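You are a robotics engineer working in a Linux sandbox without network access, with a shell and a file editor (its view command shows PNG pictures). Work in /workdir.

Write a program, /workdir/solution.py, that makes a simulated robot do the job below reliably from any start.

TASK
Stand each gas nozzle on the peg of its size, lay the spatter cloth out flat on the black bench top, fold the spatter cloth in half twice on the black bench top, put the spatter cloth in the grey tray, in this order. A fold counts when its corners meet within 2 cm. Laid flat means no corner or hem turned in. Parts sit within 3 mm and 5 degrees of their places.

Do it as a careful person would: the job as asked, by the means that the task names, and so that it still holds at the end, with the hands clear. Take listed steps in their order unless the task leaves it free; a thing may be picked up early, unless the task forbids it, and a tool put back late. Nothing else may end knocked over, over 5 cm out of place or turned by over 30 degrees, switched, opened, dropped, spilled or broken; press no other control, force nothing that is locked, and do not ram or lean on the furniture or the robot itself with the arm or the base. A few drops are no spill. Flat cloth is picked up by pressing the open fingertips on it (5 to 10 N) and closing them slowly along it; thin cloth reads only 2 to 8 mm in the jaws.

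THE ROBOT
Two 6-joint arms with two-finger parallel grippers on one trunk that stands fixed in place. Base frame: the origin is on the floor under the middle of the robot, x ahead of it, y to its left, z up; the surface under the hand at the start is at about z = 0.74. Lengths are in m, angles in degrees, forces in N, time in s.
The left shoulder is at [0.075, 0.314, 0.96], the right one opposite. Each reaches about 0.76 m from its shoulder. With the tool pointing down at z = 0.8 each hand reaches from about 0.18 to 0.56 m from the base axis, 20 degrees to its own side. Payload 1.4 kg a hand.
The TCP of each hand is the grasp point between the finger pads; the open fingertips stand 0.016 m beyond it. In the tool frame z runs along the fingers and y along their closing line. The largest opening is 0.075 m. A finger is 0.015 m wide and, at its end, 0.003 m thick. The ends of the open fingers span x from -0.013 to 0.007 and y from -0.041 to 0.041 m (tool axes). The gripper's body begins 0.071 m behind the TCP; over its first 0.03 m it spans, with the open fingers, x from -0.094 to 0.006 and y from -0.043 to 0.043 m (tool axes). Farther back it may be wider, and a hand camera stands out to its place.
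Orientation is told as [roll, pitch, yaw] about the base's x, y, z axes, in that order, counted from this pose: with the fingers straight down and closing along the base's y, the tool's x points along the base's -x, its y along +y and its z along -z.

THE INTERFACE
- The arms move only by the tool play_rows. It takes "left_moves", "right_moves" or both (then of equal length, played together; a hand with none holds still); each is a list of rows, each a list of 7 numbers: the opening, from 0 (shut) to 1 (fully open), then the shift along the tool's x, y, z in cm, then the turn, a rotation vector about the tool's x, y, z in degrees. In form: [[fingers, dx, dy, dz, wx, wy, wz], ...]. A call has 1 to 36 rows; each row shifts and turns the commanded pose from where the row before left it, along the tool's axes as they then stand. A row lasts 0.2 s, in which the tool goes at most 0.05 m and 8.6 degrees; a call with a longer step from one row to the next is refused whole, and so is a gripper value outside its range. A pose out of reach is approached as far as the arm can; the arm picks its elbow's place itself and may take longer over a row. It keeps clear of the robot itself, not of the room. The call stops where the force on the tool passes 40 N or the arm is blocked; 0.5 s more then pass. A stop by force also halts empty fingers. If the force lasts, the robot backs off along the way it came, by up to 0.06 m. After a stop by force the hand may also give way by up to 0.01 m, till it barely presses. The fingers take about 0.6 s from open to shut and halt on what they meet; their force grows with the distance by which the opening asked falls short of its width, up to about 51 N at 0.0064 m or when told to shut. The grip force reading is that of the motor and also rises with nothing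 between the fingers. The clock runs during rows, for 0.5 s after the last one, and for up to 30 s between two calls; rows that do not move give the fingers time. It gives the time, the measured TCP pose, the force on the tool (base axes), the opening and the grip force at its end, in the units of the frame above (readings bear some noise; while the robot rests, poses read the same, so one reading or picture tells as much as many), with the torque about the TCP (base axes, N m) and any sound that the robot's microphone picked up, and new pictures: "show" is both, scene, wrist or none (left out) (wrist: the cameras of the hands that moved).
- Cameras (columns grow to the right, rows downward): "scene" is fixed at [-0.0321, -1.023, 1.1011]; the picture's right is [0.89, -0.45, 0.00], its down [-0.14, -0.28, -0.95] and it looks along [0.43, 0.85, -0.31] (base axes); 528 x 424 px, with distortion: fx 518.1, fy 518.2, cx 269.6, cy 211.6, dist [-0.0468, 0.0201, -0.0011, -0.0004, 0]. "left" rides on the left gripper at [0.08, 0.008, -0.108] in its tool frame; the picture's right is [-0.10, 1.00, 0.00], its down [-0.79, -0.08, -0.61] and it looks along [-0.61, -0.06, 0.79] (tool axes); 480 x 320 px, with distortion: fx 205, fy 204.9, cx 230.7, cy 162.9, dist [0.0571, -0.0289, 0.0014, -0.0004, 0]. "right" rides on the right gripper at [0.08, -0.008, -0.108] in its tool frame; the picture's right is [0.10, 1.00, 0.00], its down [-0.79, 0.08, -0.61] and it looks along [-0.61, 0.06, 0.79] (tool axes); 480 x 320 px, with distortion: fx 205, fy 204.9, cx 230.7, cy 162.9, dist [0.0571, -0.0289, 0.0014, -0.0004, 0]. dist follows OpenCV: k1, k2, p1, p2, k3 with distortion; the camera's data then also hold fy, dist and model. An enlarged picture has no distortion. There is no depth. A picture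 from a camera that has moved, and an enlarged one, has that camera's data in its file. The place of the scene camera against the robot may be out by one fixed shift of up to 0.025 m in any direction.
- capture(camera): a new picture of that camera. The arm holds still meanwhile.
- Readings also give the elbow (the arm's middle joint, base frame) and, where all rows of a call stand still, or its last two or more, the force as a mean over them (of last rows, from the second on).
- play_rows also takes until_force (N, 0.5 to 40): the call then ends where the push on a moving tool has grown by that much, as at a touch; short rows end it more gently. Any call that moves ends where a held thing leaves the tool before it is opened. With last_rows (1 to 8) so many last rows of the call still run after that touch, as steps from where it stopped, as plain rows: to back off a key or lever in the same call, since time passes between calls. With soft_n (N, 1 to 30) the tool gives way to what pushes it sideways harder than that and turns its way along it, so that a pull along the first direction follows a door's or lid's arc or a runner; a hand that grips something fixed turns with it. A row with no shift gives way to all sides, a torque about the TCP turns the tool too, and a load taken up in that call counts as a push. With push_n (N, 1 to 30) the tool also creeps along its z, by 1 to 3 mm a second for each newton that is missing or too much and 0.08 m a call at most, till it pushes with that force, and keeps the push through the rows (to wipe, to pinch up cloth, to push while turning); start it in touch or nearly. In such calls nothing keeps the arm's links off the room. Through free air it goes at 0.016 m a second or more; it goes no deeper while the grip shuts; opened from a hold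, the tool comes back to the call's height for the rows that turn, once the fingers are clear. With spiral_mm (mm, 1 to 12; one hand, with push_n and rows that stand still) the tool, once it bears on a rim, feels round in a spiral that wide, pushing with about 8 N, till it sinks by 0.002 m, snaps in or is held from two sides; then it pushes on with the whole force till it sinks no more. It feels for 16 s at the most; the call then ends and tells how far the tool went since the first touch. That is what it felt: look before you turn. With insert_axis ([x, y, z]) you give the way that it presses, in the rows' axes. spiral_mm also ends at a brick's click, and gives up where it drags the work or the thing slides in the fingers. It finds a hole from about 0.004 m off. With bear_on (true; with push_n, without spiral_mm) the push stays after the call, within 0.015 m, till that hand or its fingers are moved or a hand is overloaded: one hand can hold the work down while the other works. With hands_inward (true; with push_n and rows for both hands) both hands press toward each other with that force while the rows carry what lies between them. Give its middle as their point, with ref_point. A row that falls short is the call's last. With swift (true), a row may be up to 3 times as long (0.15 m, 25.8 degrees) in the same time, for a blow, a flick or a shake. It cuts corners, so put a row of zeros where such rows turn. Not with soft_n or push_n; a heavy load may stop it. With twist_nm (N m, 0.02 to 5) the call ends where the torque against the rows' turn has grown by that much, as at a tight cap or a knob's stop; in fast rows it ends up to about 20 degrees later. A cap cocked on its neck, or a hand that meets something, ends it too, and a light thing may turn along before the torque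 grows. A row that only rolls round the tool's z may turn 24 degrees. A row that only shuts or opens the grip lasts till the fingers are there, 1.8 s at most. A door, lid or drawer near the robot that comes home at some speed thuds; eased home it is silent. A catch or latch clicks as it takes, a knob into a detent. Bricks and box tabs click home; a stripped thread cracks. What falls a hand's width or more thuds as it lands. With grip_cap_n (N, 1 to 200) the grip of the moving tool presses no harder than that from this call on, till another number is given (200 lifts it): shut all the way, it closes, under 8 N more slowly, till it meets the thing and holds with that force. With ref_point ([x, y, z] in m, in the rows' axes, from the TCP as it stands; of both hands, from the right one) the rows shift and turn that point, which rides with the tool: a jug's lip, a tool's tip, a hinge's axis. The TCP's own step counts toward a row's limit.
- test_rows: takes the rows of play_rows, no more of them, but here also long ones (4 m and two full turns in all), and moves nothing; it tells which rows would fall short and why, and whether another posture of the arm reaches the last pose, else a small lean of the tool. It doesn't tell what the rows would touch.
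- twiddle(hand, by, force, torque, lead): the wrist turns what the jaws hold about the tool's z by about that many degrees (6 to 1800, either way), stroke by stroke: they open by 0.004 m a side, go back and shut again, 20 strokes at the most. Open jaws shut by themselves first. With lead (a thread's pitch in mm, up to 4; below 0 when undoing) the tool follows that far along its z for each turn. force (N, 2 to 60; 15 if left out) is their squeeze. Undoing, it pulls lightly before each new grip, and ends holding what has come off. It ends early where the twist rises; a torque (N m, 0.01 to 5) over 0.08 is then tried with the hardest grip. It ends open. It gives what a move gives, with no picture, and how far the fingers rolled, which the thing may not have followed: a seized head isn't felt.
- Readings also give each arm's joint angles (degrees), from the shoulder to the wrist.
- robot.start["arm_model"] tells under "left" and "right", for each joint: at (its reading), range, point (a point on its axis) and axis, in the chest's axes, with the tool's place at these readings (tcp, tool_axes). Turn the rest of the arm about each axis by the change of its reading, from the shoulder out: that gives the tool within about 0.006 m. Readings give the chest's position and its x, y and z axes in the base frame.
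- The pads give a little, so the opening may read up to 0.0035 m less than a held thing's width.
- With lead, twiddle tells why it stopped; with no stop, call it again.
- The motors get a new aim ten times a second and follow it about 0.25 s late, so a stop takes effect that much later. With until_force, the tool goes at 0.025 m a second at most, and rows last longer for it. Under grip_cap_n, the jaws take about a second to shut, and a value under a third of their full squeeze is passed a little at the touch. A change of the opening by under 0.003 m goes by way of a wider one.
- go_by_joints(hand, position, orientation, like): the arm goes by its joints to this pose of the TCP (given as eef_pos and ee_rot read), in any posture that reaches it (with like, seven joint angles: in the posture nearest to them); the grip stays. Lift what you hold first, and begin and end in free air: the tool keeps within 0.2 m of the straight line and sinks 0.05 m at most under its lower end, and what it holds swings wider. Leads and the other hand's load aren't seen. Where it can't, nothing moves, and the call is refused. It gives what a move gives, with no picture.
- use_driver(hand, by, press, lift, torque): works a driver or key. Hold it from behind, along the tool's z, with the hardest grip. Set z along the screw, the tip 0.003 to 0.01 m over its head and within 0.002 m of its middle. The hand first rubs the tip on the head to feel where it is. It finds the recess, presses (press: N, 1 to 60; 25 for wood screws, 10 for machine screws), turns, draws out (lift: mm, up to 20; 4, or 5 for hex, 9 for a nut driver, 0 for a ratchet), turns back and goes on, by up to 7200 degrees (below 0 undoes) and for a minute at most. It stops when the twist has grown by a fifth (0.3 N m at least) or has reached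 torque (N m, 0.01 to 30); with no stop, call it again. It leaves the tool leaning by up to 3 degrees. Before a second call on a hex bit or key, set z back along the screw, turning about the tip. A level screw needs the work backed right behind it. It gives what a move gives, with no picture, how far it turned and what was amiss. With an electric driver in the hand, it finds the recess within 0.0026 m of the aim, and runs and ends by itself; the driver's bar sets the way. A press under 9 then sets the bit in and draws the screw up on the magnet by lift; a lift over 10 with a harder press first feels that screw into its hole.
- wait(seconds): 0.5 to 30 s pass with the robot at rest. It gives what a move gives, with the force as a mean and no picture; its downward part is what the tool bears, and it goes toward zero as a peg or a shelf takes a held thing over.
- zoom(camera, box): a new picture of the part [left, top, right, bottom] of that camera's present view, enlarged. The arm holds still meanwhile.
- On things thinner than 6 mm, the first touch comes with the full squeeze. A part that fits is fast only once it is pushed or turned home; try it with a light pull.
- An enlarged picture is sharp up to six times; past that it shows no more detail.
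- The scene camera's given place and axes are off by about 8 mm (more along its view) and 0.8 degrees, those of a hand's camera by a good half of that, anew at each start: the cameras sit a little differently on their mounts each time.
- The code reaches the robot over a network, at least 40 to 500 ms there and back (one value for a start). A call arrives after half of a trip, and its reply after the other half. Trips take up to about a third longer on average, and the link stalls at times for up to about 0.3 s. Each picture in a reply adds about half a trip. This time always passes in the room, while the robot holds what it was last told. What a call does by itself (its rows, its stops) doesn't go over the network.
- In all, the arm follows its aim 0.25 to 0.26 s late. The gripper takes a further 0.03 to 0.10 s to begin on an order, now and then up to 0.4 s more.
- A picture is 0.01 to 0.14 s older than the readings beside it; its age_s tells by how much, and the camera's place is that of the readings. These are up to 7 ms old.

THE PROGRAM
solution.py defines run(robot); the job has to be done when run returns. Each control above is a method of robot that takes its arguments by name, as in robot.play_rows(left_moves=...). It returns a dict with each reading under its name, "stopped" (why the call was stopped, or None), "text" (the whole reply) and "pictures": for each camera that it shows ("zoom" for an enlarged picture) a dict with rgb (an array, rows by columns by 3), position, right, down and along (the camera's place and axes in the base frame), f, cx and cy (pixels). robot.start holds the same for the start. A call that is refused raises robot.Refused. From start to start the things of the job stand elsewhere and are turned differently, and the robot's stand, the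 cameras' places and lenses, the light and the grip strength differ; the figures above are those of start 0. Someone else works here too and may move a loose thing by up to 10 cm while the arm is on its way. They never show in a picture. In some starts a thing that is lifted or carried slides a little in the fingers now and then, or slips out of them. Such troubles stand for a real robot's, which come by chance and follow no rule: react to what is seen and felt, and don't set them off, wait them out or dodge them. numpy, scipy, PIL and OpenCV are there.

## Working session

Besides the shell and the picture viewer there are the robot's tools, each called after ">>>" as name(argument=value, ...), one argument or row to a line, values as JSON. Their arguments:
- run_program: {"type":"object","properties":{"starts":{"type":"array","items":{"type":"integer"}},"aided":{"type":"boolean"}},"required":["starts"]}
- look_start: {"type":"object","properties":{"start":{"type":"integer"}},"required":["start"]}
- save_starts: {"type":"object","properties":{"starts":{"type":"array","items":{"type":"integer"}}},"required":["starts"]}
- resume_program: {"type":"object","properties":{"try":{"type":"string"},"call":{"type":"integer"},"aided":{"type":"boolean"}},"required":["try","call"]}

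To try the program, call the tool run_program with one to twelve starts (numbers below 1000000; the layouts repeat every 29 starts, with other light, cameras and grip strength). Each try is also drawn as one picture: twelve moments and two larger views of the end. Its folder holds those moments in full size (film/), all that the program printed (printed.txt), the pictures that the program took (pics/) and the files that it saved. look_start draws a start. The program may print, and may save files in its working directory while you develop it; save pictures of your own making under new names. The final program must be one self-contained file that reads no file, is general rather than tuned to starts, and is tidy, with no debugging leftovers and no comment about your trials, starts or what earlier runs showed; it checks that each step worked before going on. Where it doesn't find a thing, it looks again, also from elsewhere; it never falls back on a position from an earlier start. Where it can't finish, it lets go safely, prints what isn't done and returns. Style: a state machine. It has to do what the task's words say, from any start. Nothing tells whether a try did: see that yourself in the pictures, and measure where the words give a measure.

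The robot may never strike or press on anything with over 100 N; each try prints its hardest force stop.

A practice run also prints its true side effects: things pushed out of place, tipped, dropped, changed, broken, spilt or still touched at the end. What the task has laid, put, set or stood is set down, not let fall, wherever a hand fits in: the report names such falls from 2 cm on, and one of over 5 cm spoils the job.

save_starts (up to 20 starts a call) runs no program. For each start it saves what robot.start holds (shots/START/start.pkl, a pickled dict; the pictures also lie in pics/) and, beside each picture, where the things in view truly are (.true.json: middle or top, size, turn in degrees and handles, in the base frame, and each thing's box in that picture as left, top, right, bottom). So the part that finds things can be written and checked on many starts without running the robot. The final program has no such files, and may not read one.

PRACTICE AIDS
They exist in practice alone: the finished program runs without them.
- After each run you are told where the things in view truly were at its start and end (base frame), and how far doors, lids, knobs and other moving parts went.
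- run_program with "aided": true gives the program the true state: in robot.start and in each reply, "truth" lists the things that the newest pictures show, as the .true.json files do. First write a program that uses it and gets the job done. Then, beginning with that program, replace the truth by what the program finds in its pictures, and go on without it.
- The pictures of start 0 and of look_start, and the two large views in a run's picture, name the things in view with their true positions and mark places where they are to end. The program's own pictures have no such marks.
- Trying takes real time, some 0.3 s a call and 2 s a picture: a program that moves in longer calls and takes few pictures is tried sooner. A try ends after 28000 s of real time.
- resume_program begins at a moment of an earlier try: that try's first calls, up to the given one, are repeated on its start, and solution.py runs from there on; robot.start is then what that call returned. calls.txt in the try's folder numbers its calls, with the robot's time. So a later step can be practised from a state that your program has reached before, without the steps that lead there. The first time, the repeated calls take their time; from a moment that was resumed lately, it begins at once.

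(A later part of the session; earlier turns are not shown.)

>>> run_program(
  starts=[0,1,2,3,5,6,10,13,14,16,17,21],
  aided=true,
)

```text
start 0: the program ran to its end; ended at 333 s after 173 calls; force stops 0; side effects: none; picture: runs/081_start0/film.png
truly, at the start (base frame, m): ten millimetre gas nozzle middle [0.366, 0.531, 0.756], turned -15.0 degrees; thirteen millimetre gas nozzle middle [0.625, 0.392, 0.758], turned -105.0 degrees; sixteen millimetre gas nozzle middle [0.457, 0.342, 0.759], turned 96.0 degrees; nineteen millimetre gas nozzle middle [0.601, 0.487, 0.761], turned 48.0 degrees; twenty-two millimetre gas nozzle middle [0.561, 0.374, 0.762], turned -52.0 degrees; twenty-five millimetre gas nozzle middle [0.343, 0.399, 0.763], turned 165.0 degrees; spatter cloth middle [0.518, -0.065, 0.745], its own corners [[0.482, -0.095, 0.744], [0.379, -0.282, 0.741], [0.405, -0.151, 0.742], [0.694, 0.148, 0.765]], 52% lying open; black bench top top [0.6, -0.03, 0.74], turned -90.0 degrees; grey tray top [0.452, -0.446, 0.744], turned -95.0 degrees; wide bush middle [0.445, 0.79, 0.757], turned -90.0 degrees; grey tray middle [0.452, -0.446, 0.757], turned -95.0 degrees; corner boss middle [0.5, 0.79, 0.757], turned -90.0 degrees; wide bush middle [0.445, 0.84, 0.757], turned -90.0 degrees
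truly, at the end (base frame, m): ten millimetre gas nozzle middle [0.366, 0.531, 0.756], turned -15.0 degrees; thirteen millimetre gas nozzle middle [0.625, 0.392, 0.758], turned -105.0 degrees; sixteen millimetre gas nozzle middle [0.457, 0.342, 0.759], turned 96.0 degrees; nineteen millimetre gas nozzle middle [0.601, 0.487, 0.761], turned 48.0 degrees; twenty-two millimetre gas nozzle middle [0.561, 0.374, 0.762], turned -52.0 degrees; twenty-five millimetre gas nozzle middle [0.343, 0.399, 0.763], turned 165.0 degrees; spatter cloth middle [0.488, -0.044, 0.742], its own corners [[0.283, 0.148, 0.741], [0.361, -0.278, 0.741], [0.633, -0.239, 0.75], [0.632, 0.195, 0.741]], 90% lying open; grey tray top [0.452, -0.446, 0.744], turned -95.0 degrees; grey tray middle [0.452, -0.446, 0.757], turned -95.0 degrees
#51 D L[-16,-36,0,0] s[432,326,450,351]b7 x[-34,-3,310,316] 2.7 2.7 tug0
#87 N L[0,0,-2,-12] s[440,364,446,339]b6 x[-22,-44,305,315] 2.4/2.4
#119 P L[-5,-16,-3,1] s[437,350,452,353]b6 x[-12,-5,329,339] 2.2/1.6
#143 D L[-15,-11,-6,-27] s[422,344,444,326]b9 x[-9,-11,327,314] 2.4/2.2
#173 P L[-7,-75,-6,2] s[435,339,447,356]b48 x[-10,68,340,339] 2.2/1.9
real 561

start 1: the program ran to its end; ended at 514 s after 267 calls; force stops 0; side effects: none; picture: runs/081_start1/film.png
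truly, at the start (base frame, m): ten millimetre gas nozzle middle [0.388, 0.447, 0.756], turned -37.0 degrees; thirteen millimetre gas nozzle middle [0.467, 0.362, 0.758], turned -84.0 degrees; sixteen millimetre gas nozzle middle [0.412, 0.398, 0.759], turned -49.0 degrees; nineteen millimetre gas nozzle middle [0.491, 0.42, 0.761], turned -2.0 degrees; twenty-two millimetre gas nozzle middle [0.573, 0.395, 0.762], turned 152.0 degrees; twenty-five millimetre gas nozzle middle [0.499, 0.472, 0.763], turned 113.0 degrees; spatter cloth middle [0.43, 0.041, 0.745], its own corners [[0.397, 0.009, 0.744], [0.306, -0.185, 0.741], [0.324, -0.053, 0.742], [0.591, 0.266, 0.765]], 51% lying open; black bench top top [0.55, 0.02, 0.74], turned -90.0 degrees; grey tray top [0.436, -0.385, 0.744], turned -109.0 degrees
truly, at the end (base frame, m): ten millimetre gas nozzle middle [0.388, 0.447, 0.756], turned -37.0 degrees; thirteen millimetre gas nozzle middle [0.467, 0.362, 0.758], turned -84.0 degrees; sixteen millimetre gas nozzle middle [0.412, 0.398, 0.759], turned -49.0 degrees; nineteen millimetre gas nozzle middle [0.491, 0.42, 0.761], turned -2.0 degrees; twenty-two millimetre gas nozzle middle [0.573, 0.395, 0.762], turned 152.0 degrees; twenty-five millimetre gas nozzle middle [0.499, 0.472, 0.763], turned 113.0 degrees; spatter cloth middle [0.41, 0.033, 0.741], its own corners [[0.221, 0.251, 0.742], [0.241, -0.176, 0.741], [0.588, -0.179, 0.741], [0.573, 0.258, 0.741]], 99% lying open; black bench top top [0.55, 0.02, 0.74], turned -90.0 degrees; grey tray top [0.436, -0.385, 0.744], turned -109.0 degrees; grey tray middle [0.436, -0.385, 0.757], turned -109.0 degrees
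#47 D L[-14,-83,-7,2] s[435,351,439,355]b82 x[-47,18,284,305] 1.4 2.2 tug0
#103 N L[0,-62,-2,6] s[431,297,443,358]b7 x[-51,-9,278,304] 2.2/0.0 2.5
#133 Q L[-2,-48,-2,-39] s[439,313,452,315]b10 x[31,47,349,342] 2.2/2.2
#165 N L[-10,0,-3,3] s[427,364,447,358]b13 x[-29,-6,344,324] 9.0/2.2
#191 D L[-28,-2,-2,-1] s[411,364,446,355]b11 x[-19,-11,337,330] 2.2/2.2
#233 Q L[-11,-28,-2,-67] s[427,332,455,290]b13 x[46,33,355,329] 2.2/0.0 2.2
#267 N L[-13,-3,-3,2] s[425,368,448,362]b14 x[-29,-9,338,323] 2.5/2.5
real 875

start 2: the program ran to its end; ended at 296 s after 166 calls; force stops 0; side effects: none; picture: runs/081_start2/film.png
truly, at the start (base frame, m): ten millimetre gas nozzle middle [0.421, 0.461, 0.756], turned -51.0 degrees; thirteen millimetre gas nozzle middle [0.381, 0.414, 0.758], turned 133.0 degrees; sixteen millimetre gas nozzle middle [0.37, 0.327, 0.759], turned -24.0 degrees; nineteen millimetre gas nozzle middle [0.494, 0.387, 0.761], turned 112.0 degrees; twenty-two millimetre gas nozzle middle [0.334, 0.464, 0.762], turned -111.0 degrees; twenty-five millimetre gas nozzle middle [0.301, 0.36, 0.763], turned 32.0 degrees; spatter cloth middle [0.414, -0.014, 0.745], its own corners [[0.381, -0.046, 0.744], [0.294, -0.241, 0.741], [0.309, -0.109, 0.742], [0.571, 0.214, 0.765]], 52% lying open; black bench top top [0.55, -0.03, 0.74], turned -90.0 degrees; grey tray top [0.408, -0.443, 0.744], turned -104.0 degrees; wide bush middle [0.395, 0.79, 0.757], turned -90.0 degrees; corner boss middle [0.45, 0.79, 0.757], turned -90.0 degrees; wide bush middle [0.395, 0.84, 0.757], turned -90.0 degrees; slotted top plate middle [0.32, 0.885, 0.766], turned -90.0 degrees; corner boss middle [0.5, 0.79, 0.757], turned -90.0 degrees
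truly, at the end (base frame, m): ten millimetre gas nozzle middle [0.421, 0.461, 0.756], turned -51.0 degrees; thirteen millimetre gas nozzle middle [0.381, 0.414, 0.758], turned 133.0 degrees; sixteen millimetre gas nozzle middle [0.37, 0.327, 0.759], turned -24.0 degrees; nineteen millimetre gas nozzle middle [0.494, 0.387, 0.761], turned 112.0 degrees; twenty-two millimetre gas nozzle middle [0.334, 0.464, 0.762], turned -111.0 degrees; twenty-five millimetre gas nozzle middle [0.301, 0.36, 0.763], turned 32.0 degrees; spatter cloth middle [0.41, -0.019, 0.741], its own corners [[0.229, 0.201, 0.741], [0.238, -0.231, 0.741], [0.582, -0.239, 0.742], [0.583, 0.2, 0.741]], 100% lying open; grey tray top [0.408, -0.443, 0.744], turned -104.0 degrees; grey tray middle [0.408, -0.443, 0.757], turned -104.0 degrees
#40 D L[-16,-15,-8,1] s[414,348,441,336]b6 x[-28,-16,319,323] 2.5 2.2 tug0
#77 N L[-3,-7,-9,5] s[433,358,439,348]b6 x[-31,-25,318,324] 2.2/2.4
#109 R L[-5,-3,-1,3] s[433,363,450,352]b4 x[-26,-15,332,327] 2.4/2.1
#135 D L[-17,-14,-7,1] s[412,357,444,334]b5 x[-9,-3,333,342] 2.2/2.4
#166 R L[-8,-6,-1,4] s[429,361,450,355]b8 x[-17,-8,336,337] 2.1/2.2
real 527

start 3: the program ran to its end; ended at 181 s after 102 calls; force stops 0; side effects: none; picture: runs/081_start3/film.png
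truly, at the start (base frame, m): ten millimetre gas nozzle middle [0.576, 0.411, 0.756], turned 22.0 degrees; thirteen millimetre gas nozzle middle [0.347, 0.555, 0.758], turned 43.0 degrees; sixteen millimetre gas nozzle middle [0.516, 0.437, 0.759], turned 3.0 degrees; nineteen millimetre gas nozzle middle [0.486, 0.507, 0.761], turned 97.0 degrees; twenty-two millimetre gas nozzle middle [0.401, 0.509, 0.762], turned -118.0 degrees; twenty-five millimetre gas nozzle middle [0.506, 0.582, 0.763], turned 49.0 degrees; spatter cloth middle [0.509, 0.082, 0.745], its own corners [[0.477, 0.049, 0.744], [0.394, -0.148, 0.741], [0.406, -0.016, 0.742], [0.662, 0.312, 0.765]], 51% lying open; black bench top top [0.6, 0.07, 0.74], turned -90.0 degrees; grey tray top [0.519, -0.32, 0.744], turned -85.0 degrees
truly, at the end (base frame, m): ten millimetre gas nozzle middle [0.576, 0.411, 0.756], turned 22.0 degrees; thirteen millimetre gas nozzle middle [0.347, 0.555, 0.758], turned 43.0 degrees; sixteen millimetre gas nozzle middle [0.516, 0.437, 0.759], turned 3.0 degrees; nineteen millimetre gas nozzle middle [0.486, 0.507, 0.761], turned 97.0 degrees; twenty-two millimetre gas nozzle middle [0.401, 0.509, 0.762], turned -118.0 degrees; twenty-five millimetre gas nozzle middle [0.506, 0.582, 0.763], turned 49.0 degrees; spatter cloth middle [0.442, 0.078, 0.744], its own corners [[0.268, 0.286, 0.741], [0.287, -0.138, 0.741], [0.568, -0.121, 0.741], [0.536, 0.278, 0.741]], 79% lying open; black bench top top [0.6, 0.07, 0.74], turned -90.0 degrees; grey tray top [0.519, -0.32, 0.744], turned -85.0 degrees; nozzle leaflet middle [0.812, 0.282, 0.873], turned -84.0 degrees; grey tray middle [0.519, -0.32, 0.757], turned -85.0 degrees
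#43 D L[-82,-52,-8,-114] s[407,313,432,253]b9 x[77,8,306,299] 1.9 2.7 tug0
#77 N L[-55,-6,-10,-137] s[422,349,436,250]b3 x[29,-38,303,223] 3.4/2.2
#102 TROUBLE a corner of the cloth is not where it was
real 366

start 5: the program ran to its end; ended at 181 s after 110 calls; force stops 0; side effects: none; picture: runs/081_start5/film.png
truly, at the start (base frame, m): ten millimetre gas nozzle middle [0.416, 0.41, 0.756], turned 133.0 degrees; thirteen millimetre gas nozzle middle [0.365, 0.492, 0.758], turned -154.0 degrees; sixteen millimetre gas nozzle middle [0.306, 0.417, 0.759], turned -116.0 degrees; nineteen millimetre gas nozzle middle [0.567, 0.499, 0.761], turned -131.0 degrees; twenty-two millimetre gas nozzle middle [0.473, 0.343, 0.762], turned -62.0 degrees; twenty-five millimetre gas nozzle middle [0.604, 0.345, 0.763], turned -87.0 degrees; spatter cloth middle [0.462, -0.047, 0.745], its own corners [[0.424, -0.073, 0.744], [0.306, -0.252, 0.741], [0.343, -0.124, 0.742], [0.654, 0.153, 0.765]], 52% lying open; black bench top top [0.6, -0.03, 0.74], turned -90.0 degrees; grey tray top [0.469, -0.455, 0.744], turned -95.0 degrees; wide bush middle [0.445, 0.79, 0.757], turned -90.0 degrees; corner boss middle [0.5, 0.79, 0.757], turned -90.0 degrees
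truly, at the end (base frame, m): ten millimetre gas nozzle middle [0.416, 0.41, 0.756], turned 133.0 degrees; thirteen millimetre gas nozzle middle [0.365, 0.492, 0.758], turned -154.0 degrees; sixteen millimetre gas nozzle middle [0.306, 0.417, 0.759], turned -116.0 degrees; nineteen millimetre gas nozzle middle [0.567, 0.499, 0.761], turned -131.0 degrees; twenty-two millimetre gas nozzle middle [0.473, 0.343, 0.762], turned -62.0 degrees; twenty-five millimetre gas nozzle middle [0.604, 0.345, 0.763], turned -87.0 degrees; spatter cloth middle [0.498, -0.037, 0.745], its own corners [[0.323, 0.177, 0.741], [0.353, -0.258, 0.741], [0.639, -0.242, 0.741], [0.595, 0.183, 0.741]], 83% lying open; black bench top top [0.6, -0.03, 0.74], turned -90.0 degrees; nozzle leaflet middle [0.792, 0.284, 0.873], turned -81.0 degrees; grey tray middle [0.469, -0.455, 0.757], turned -95.0 degrees
#50 D L[-14,-64,-1,-4] s[402,311,449,345]b6 x[-55,18,304,291] 2.3 2.3 tug-1
#88 N L[-3,-34,-1,-22] s[425,327,446,332]b5 x[-37,-10,306,291] 2.3/2.3
#110 TROUBLE a corner of the cloth is not where it was
real 359

start 6: the program ran to its end; ended at 151 s after 88 calls; force stops 0; side effects: spatter cloth is still touched; picture: runs/081_start6/film.png
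truly, at the start (base frame, m): ten millimetre gas nozzle middle [0.524, 0.439, 0.756], turned 126.0 degrees; thirteen millimetre gas nozzle middle [0.65, 0.454, 0.758], turned 172.0 degrees; sixteen millimetre gas nozzle middle [0.439, 0.428, 0.759], turned -138.0 degrees; nineteen millimetre gas nozzle middle [0.31, 0.47, 0.761], turned 123.0 degrees; twenty-two millimetre gas nozzle middle [0.426, 0.492, 0.762], turned -53.0 degrees; twenty-five millimetre gas nozzle middle [0.329, 0.597, 0.763], turned 134.0 degrees; spatter cloth middle [0.445, 0.08, 0.745], its own corners [[0.406, 0.056, 0.744], [0.279, -0.116, 0.741], [0.322, 0.01, 0.742], [0.648, 0.268, 0.765]], 51% lying open; black bench top top [0.6, 0.07, 0.74], turned -90.0 degrees; grey tray top [0.451, -0.37, 0.744], turned -90.0 degrees; grey tray middle [0.451, -0.37, 0.757], turned -90.0 degrees
truly, at the end (base frame, m): ten millimetre gas nozzle middle [0.524, 0.439, 0.756], turned 126.0 degrees; thirteen millimetre gas nozzle middle [0.65, 0.454, 0.758], turned 172.0 degrees; sixteen millimetre gas nozzle middle [0.439, 0.428, 0.759], turned -138.0 degrees; nineteen millimetre gas nozzle middle [0.31, 0.47, 0.761], turned 123.0 degrees; twenty-two millimetre gas nozzle middle [0.426, 0.492, 0.762], turned -53.0 degrees; twenty-five millimetre gas nozzle middle [0.329, 0.597, 0.763], turned 134.0 degrees; spatter cloth middle [0.45, 0.016, 0.741], its own corners [[0.269, 0.207, 0.741], [0.307, -0.185, 0.741], [0.62, -0.201, 0.741], [0.617, 0.237, 0.741]], 96% lying open; black bench top top [0.6, 0.07, 0.74], turned -90.0 degrees; grey tray top [0.451, -0.37, 0.744], turned -90.0 degrees; grey tray middle [0.451, -0.37, 0.757], turned -90.0 degrees
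#43 D L[-46,-28,0,0] s[437,345,436,351]b56 x[-31,6,326,319] 2.6 3.0 tug0
#88 TROUBLE the fingers get no hold on the cloth
real 319

start 10: the program ran to its end; ended at 311 s after 173 calls; force stops 0; side effects: none; picture: runs/081_start10/film.png
truly, at the start (base frame, m): ten millimetre gas nozzle middle [0.449, 0.48, 0.756], turned 47.0 degrees; thirteen millimetre gas nozzle middle [0.584, 0.433, 0.758], turned 77.0 degrees; sixteen millimetre gas nozzle middle [0.323, 0.357, 0.759], turned -120.0 degrees; nineteen millimetre gas nozzle middle [0.382, 0.352, 0.761], turned 14.0 degrees; twenty-two millimetre gas nozzle middle [0.637, 0.454, 0.762], turned 86.0 degrees; twenty-five millimetre gas nozzle middle [0.469, 0.361, 0.763], turned 137.0 degrees; spatter cloth middle [0.44, -0.046, 0.745], its own corners [[0.4, -0.069, 0.744], [0.267, -0.236, 0.741], [0.315, -0.112, 0.742], [0.649, 0.135, 0.765]], 52% lying open; black bench top top [0.6, -0.03, 0.74], turned -90.0 degrees; grey tray top [0.508, -0.455, 0.744], turned -92.0 degrees
truly, at the end (base frame, m): ten millimetre gas nozzle middle [0.449, 0.48, 0.756], turned 47.0 degrees; thirteen millimetre gas nozzle middle [0.584, 0.433, 0.758], turned 77.0 degrees; sixteen millimetre gas nozzle middle [0.323, 0.357, 0.759], turned -120.0 degrees; nineteen millimetre gas nozzle middle [0.382, 0.352, 0.761], turned 14.0 degrees; twenty-two millimetre gas nozzle middle [0.637, 0.454, 0.762], turned 86.0 degrees; twenty-five millimetre gas nozzle middle [0.469, 0.361, 0.763], turned 137.0 degrees; spatter cloth middle [0.457, -0.039, 0.741], its own corners [[0.274, 0.179, 0.741], [0.288, -0.25, 0.741], [0.632, -0.255, 0.741], [0.624, 0.179, 0.741]], 100% lying open; black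 bench top top [0.6, -0.03, 0.74], turned -90.0 degrees; grey tray top [0.508, -0.455, 0.744], turned -92.0 degrees; grey tray middle [0.508, -0.455, 0.757], turned -92.0 degrees
#49 D L[-21,-13,-4,0] s[414,354,447,351]b4 x[-42,-22,315,308] 2.0 2.3 tug0
#78 N L[0,-1,-5,-19] s[437,355,441,334]b21 x[-24,-28,321,307] 2.3/2.3
#111 P L[-4,-4,-5,-12] s[436,360,450,344]b6 x[-15,-9,337,323] 2.0/2.3
#141 D L[-23,-39,-8,-1] s[392,352,429,357]b9 x[-23,8,318,326] 2.3/2.3
#173 P L[-11,-6,-6,0] s[429,354,438,357]b8 x[-21,-7,337,329] 2.0/2.3
real 540

start 13: the program ran to its end; ended at 58 s after 32 calls; force stops 0; side effects: spatter cloth is still touched; picture: runs/081_start13/film.png
truly, at the start (base frame, m): ten millimetre gas nozzle middle [0.314, 0.54, 0.756], turned 133.0 degrees; thirteen millimetre gas nozzle middle [0.326, 0.598, 0.758], turned 101.0 degrees; sixteen millimetre gas nozzle middle [0.33, 0.645, 0.759], turned 124.0 degrees; nineteen millimetre gas nozzle middle [0.566, 0.495, 0.761], turned 91.0 degrees; twenty-two millimetre gas nozzle middle [0.439, 0.523, 0.762], turned 78.0 degrees; twenty-five millimetre gas nozzle middle [0.404, 0.636, 0.763], turned 177.0 degrees; spatter cloth middle [0.496, 0.102, 0.745], its own corners [[0.457, 0.078, 0.744], [0.33, -0.095, 0.741], [0.372, 0.031, 0.742], [0.706, 0.284, 0.76]], 52% lying open; black bench top top [0.6, 0.12, 0.74], turned -90.0 degrees; grey tray top [0.465, -0.275, 0.744], turned -101.0 degrees; grey tray middle [0.465, -0.275, 0.757], turned -101.0 degrees
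truly, at the end (base frame, m): ten millimetre gas nozzle middle [0.314, 0.54, 0.756], turned 133.0 degrees; thirteen millimetre gas nozzle middle [0.326, 0.598, 0.758], turned 101.0 degrees; sixteen millimetre gas nozzle middle [0.33, 0.645, 0.759], turned 124.0 degrees; nineteen millimetre gas nozzle middle [0.566, 0.495, 0.761], turned 91.0 degrees; twenty-two millimetre gas nozzle middle [0.439, 0.523, 0.762], turned 78.0 degrees; twenty-five millimetre gas nozzle middle [0.404, 0.636, 0.763], turned 177.0 degrees; spatter cloth middle [0.526, 0.063, 0.809], its own corners [[0.378, 0.105, 0.741], [0.456, -0.051, 0.976], [0.547, -0.128, 0.741], [0.656, 0.291, 0.754]], 42% lying open; grey tray top [0.465, -0.275, 0.744], turned -101.0 degrees; grey tray middle [0.465, -0.275, 0.757], turned -101.0 degrees; nozzle leaflet middle [0.746, 0.45, 0.873], turned -94.0 degrees
#32 TROUBLE a move was stopped: stopped in row 4 (left hand): the held thing left the tool; the commanded pose is now the measured one
real 127

start 14: the program ran to its end; ended at 351 s after 176 calls; force stops 0; side effects: none; picture: runs/081_start14/film.png
truly, at the start (base frame, m): ten millimetre gas nozzle middle [0.405, 0.496, 0.756], turned 58.0 degrees; thirteen millimetre gas nozzle middle [0.295, 0.395, 0.758], turned -3.0 degrees; sixteen millimetre gas nozzle middle [0.34, 0.44, 0.759], turned -85.0 degrees; nineteen millimetre gas nozzle middle [0.488, 0.425, 0.761], turned 105.0 degrees; twenty-two millimetre gas nozzle middle [0.538, 0.446, 0.762], turned 90.0 degrees; twenty-five millimetre gas nozzle middle [0.411, 0.404, 0.763], turned 34.0 degrees; spatter cloth middle [0.346, 0.026, 0.745], its own corners [[0.308, 0.0, 0.744], [0.187, -0.177,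 0.741], [0.226, -0.05, 0.742], [0.541, 0.222, 0.765]], 52% lying open; black bench top top [0.5, 0.02, 0.74], turned -90.0 degrees; grey tray top [0.422, -0.388, 0.744], turned -93.0 degrees; wide bush middle [0.345, 0.84, 0.757], turned -90.0 degrees; corner boss middle [0.4, 0.84, 0.757], turned -90.0 degrees; wide bush middle [0.345, 0.89, 0.757], turned -90.0 degrees
truly, at the end (base frame, m): ten millimetre gas nozzle middle [0.405, 0.496, 0.756], turned 58.0 degrees; thirteen millimetre gas nozzle middle [0.295, 0.395, 0.758], turned -3.0 degrees; sixteen millimetre gas nozzle middle [0.34, 0.44, 0.759], turned -85.0 degrees; nineteen millimetre gas nozzle middle [0.488, 0.425, 0.761], turned 105.0 degrees; twenty-two millimetre gas nozzle middle [0.538, 0.446, 0.762], turned 90.0 degrees; twenty-five millimetre gas nozzle middle [0.411, 0.404, 0.763], turned 34.0 degrees; spatter cloth middle [0.401, 0.018, 0.742], its own corners [[0.22, 0.234, 0.746], [0.233, -0.191, 0.741], [0.564, -0.199, 0.741], [0.562, 0.238, 0.741]], 95% lying open; black bench top top [0.5, 0.02, 0.74], turned -90.0 degrees; grey tray top [0.422, -0.388, 0.744], turned -93.0 degrees; grey tray middle [0.422, -0.388, 0.757], turned -93.0 degrees
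#52 D L[-25,-22,-25,-4] s[388,336,422,342]b9 x[-35,-5,323,311] 1.9 2.3 tug0
#83 N L[-3,-26,-24,-13] s[415,341,419,332]b8 x[-20,-12,312,315] 2.3/2.3
#113 R L[-3,-14,-3,5] s[429,351,442,352]b7 x[-7,-8,328,348] 2.2/2.2
#143 D L[-31,-6,-8,-36] s[401,362,408,333]b9 x[-6,2,345,308] 2.3/2.4
#176 R L[-15,-19,-3,-8] s[423,344,452,344]b12 x[-5,8,339,337] 2.2/2.2
real 621

start 16: the program ran to its end; ended at 286 s after 179 calls; force stops 0; side effects: none; picture: runs/081_start16/film.png
truly, at the start (base frame, m): ten millimetre gas nozzle middle [0.509, 0.462, 0.756], turned 104.0 degrees; thirteen millimetre gas nozzle middle [0.572, 0.454, 0.758], turned 134.0 degrees; sixteen millimetre gas nozzle middle [0.584, 0.519, 0.759], turned -167.0 degrees; nineteen millimetre gas nozzle middle [0.449, 0.542, 0.761], turned -46.0 degrees; twenty-two millimetre gas nozzle middle [0.389, 0.542, 0.762], turned -120.0 degrees; twenty-five millimetre gas nozzle middle [0.351, 0.387, 0.763], turned 68.0 degrees; spatter cloth middle [0.45, 0.046, 0.745], its own corners [[0.417, 0.014, 0.744], [0.323, -0.178, 0.741], [0.342, -0.046, 0.742], [0.614, 0.269, 0.765]], 51% lying open; black bench top top [0.6, 0.02, 0.74], turned -90.0 degrees; grey tray top [0.45, -0.38, 0.744], turned -72.0 degrees; wide bush middle [0.445, 0.84, 0.757], turned -90.0 degrees; grey tray middle [0.45, -0.38, 0.757], turned -72.0 degrees
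truly, at the end (base frame, m): ten millimetre gas nozzle middle [0.509, 0.462, 0.756], turned 104.0 degrees; thirteen millimetre gas nozzle middle [0.572, 0.454, 0.758], turned 134.0 degrees; sixteen millimetre gas nozzle middle [0.584, 0.519, 0.759], turned -167.0 degrees; nineteen millimetre gas nozzle middle [0.449, 0.542, 0.761], turned -46.0 degrees; twenty-two millimetre gas nozzle middle [0.389, 0.542, 0.762], turned -120.0 degrees; twenty-five millimetre gas nozzle middle [0.351, 0.387, 0.763], turned 68.0 degrees; spatter cloth middle [0.455, 0.034, 0.742], its own corners [[0.273, 0.251, 0.741], [0.289, -0.181, 0.741], [0.614, -0.182, 0.743], [0.624, 0.252, 0.741]], 96% lying open; black bench top top [0.6, 0.02, 0.74], turned -90.0 degrees; grey tray top [0.45, -0.38, 0.744], turned -72.0 degrees; grey tray middle [0.45, -0.38, 0.757], turned -72.0 degrees
#49 D L[-17,-2,-1,-1] s[422,355,441,350]b5 x[-39,-26,322,310] 2.0 2.6 tug0
#90 N L[-4,3,-4,3] s[435,357,443,352]b7 x[-38,-42,311,315] 2.3/2.3
#126 P L[-7,-20,-3,-1] s[439,347,409,352]b5 x[-22,-30,299,326] 2.0/2.3
#148 D L[-24,-29,-8,-16] s[411,325,430,336]b17 x[-21,-9,312,313] 2.3/2.3
#179 P L[-8,-25,-6,1] s[427,355,446,355]b20 x[-26,-10,315,325] 2.0/2.3
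real 510

start 17: the program ran to its end; ended at 446 s after 247 calls; force stops 0; side effects: none; picture: runs/081_start17/film.png
truly, at the start (base frame, m): ten millimetre gas nozzle middle [0.581, 0.482, 0.756], turned 22.0 degrees; thirteen millimetre gas nozzle middle [0.456, 0.399, 0.758], turned -76.0 degrees; sixteen millimetre gas nozzle middle [0.408, 0.298, 0.759], turned 171.0 degrees; nineteen millimetre gas nozzle middle [0.53, 0.393, 0.761], turned 13.0 degrees; twenty-two millimetre gas nozzle middle [0.595, 0.36, 0.762], turned 129.0 degrees; twenty-five millimetre gas nozzle middle [0.286, 0.37, 0.763], turned 22.0 degrees; spatter cloth middle [0.406, -0.053, 0.745], its own corners [[0.367, -0.079, 0.744], [0.246, -0.255, 0.741], [0.285, -0.128, 0.742], [0.602, 0.142, 0.765]], 52% lying open; black bench top top [0.55, -0.08, 0.74], turned -90.0 degrees; grey tray top [0.437, -0.46, 0.744], turned -85.0 degrees; wide bush middle [0.395, 0.74, 0.757], turned -90.0 degrees; corner boss middle [0.45, 0.74, 0.757], turned -90.0 degrees; wide bush middle [0.395, 0.79, 0.757], turned -90.0 degrees; slotted top plate middle [0.32, 0.835, 0.766], turned -90.0 degrees; corner boss middle [0.5, 0.74, 0.757], turned -90.0 degrees; corner boss middle [0.45, 0.79, 0.757], turned -90.0 degrees; grey tray middle [0.437, -0.46, 0.757], turned -85.0 degrees
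truly, at the end (base frame, m): ten millimetre gas nozzle middle [0.581, 0.482, 0.756], turned 22.0 degrees; thirteen millimetre gas nozzle middle [0.456, 0.399, 0.758], turned -76.0 degrees; sixteen millimetre gas nozzle middle [0.408, 0.298, 0.759], turned 171.0 degrees; nineteen millimetre gas nozzle middle [0.53, 0.393, 0.761], turned 13.0 degrees; twenty-two millimetre gas nozzle middle [0.595, 0.36, 0.762], turned 129.0 degrees; twenty-five millimetre gas nozzle middle [0.286, 0.37, 0.763], turned 22.0 degrees; spatter cloth middle [0.398, -0.077, 0.741], its own corners [[0.218, 0.149, 0.741], [0.219, -0.29, 0.741], [0.571, -0.293, 0.741], [0.568, 0.142, 0.741]], 100% lying open; black bench top top [0.55, -0.08, 0.74], turned -90.0 degrees; grey tray top [0.437, -0.46, 0.744], turned -85.0 degrees; grey tray middle [0.437, -0.46, 0.757], turned -85.0 degrees; nozzle leaflet middle [0.762, 0.131, 0.873], turned -93.0 degrees
#46 D L[-28,-5,-1,-2] s[414,348,444,347]b7 x[-25,-13,332,323] 2.3 2.8 tug0
#83 N L[-23,-5,-3,-8] s[407,353,445,347]b4 x[-17,-18,326,325] 2.3/2.3
#123 Q L[-7,-72,-3,-8] s[431,336,445,345]b46 x[32,61,339,374] 2.5/0.0 2.2
#155 N L[-28,-1,-4,-4] s[410,360,442,349]b14 x[-12,-11,338,334] 2.9/2.7
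#181 D L[-27,-44,-4,-21] s[403,322,442,327]b9 x[-11,1,307,318] 2.4/2.3
#211 Q L[-3,-69,-10,-50] s[438,288,434,304]b9 x[31,70,350,331] 2.6/2.2
#247 N L[-1,2,-5,0] s[445,361,446,351]b11 x[-24,-23,329,326] 2.3/2.3
real 746

start 21: the program ran to its end; ended at 257 s after 150 calls; force stops 0; side effects: spatter cloth is still touched; picture: runs/081_start21/film.png
truly, at the start (base frame, m): ten millimetre gas nozzle middle [0.378, 0.471, 0.756], turned 170.0 degrees; thirteen millimetre gas nozzle middle [0.285, 0.463, 0.758], turned 46.0 degrees; sixteen millimetre gas nozzle middle [0.468, 0.596, 0.759], turned -119.0 degrees; nineteen millimetre gas nozzle middle [0.408, 0.623, 0.761], turned 20.0 degrees; twenty-two millimetre gas nozzle middle [0.387, 0.542, 0.762], turned 0.0 degrees; twenty-five millimetre gas nozzle middle [0.571, 0.507, 0.763], turned -29.0 degrees; spatter cloth middle [0.515, 0.141, 0.745], its own corners [[0.477, 0.116, 0.744], [0.351, -0.058, 0.741], [0.393, 0.073, 0.742], [0.729, 0.32, 0.752]], 52% lying open; black bench top top [0.6, 0.12, 0.74], turned -90.0 degrees; grey tray top [0.555, -0.311, 0.744], turned -92.0 degrees
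truly, at the end (base frame, m): ten millimetre gas nozzle middle [0.378, 0.471, 0.756], turned 170.0 degrees; thirteen millimetre gas nozzle middle [0.285, 0.463, 0.758], turned 46.0 degrees; sixteen millimetre gas nozzle middle [0.468, 0.596, 0.759], turned -119.0 degrees; nineteen millimetre gas nozzle middle [0.408, 0.623, 0.761], turned 20.0 degrees; twenty-two millimetre gas nozzle middle [0.387, 0.542, 0.762], turned 0.0 degrees; twenty-five millimetre gas nozzle middle [0.571, 0.507, 0.763], turned -29.0 degrees; spatter cloth middle [0.525, 0.117, 0.747], its own corners [[0.338, 0.165, 0.741], [0.588, -0.137, 0.741], [0.575, 0.199, 0.756], [0.612, 0.334, 0.754]], 51% lying open; black bench top top [0.6, 0.12, 0.74], turned -90.0 degrees; grey tray top [0.555, -0.311, 0.744], turned -92.0 degrees; grey tray middle [0.555, -0.311, 0.757], turned -92.0 degrees
#49 D L[-58,-74,-145,-8] s[382,361,385,353]b280 x[-55,53,24,284] 2.7 2.5 tug-1
#84 N L[-18,-26,-284,-48] s[492,270,486,269]b178 x[-13,23,179,288] 2.3/2.9
#114 R L[-11,-17,-296,-26] s[422,342,427,338]b188 x[38,325,292,324] 3.2/2.5
#150 TROUBLE the fingers get no hold on the cloth
real 540
```

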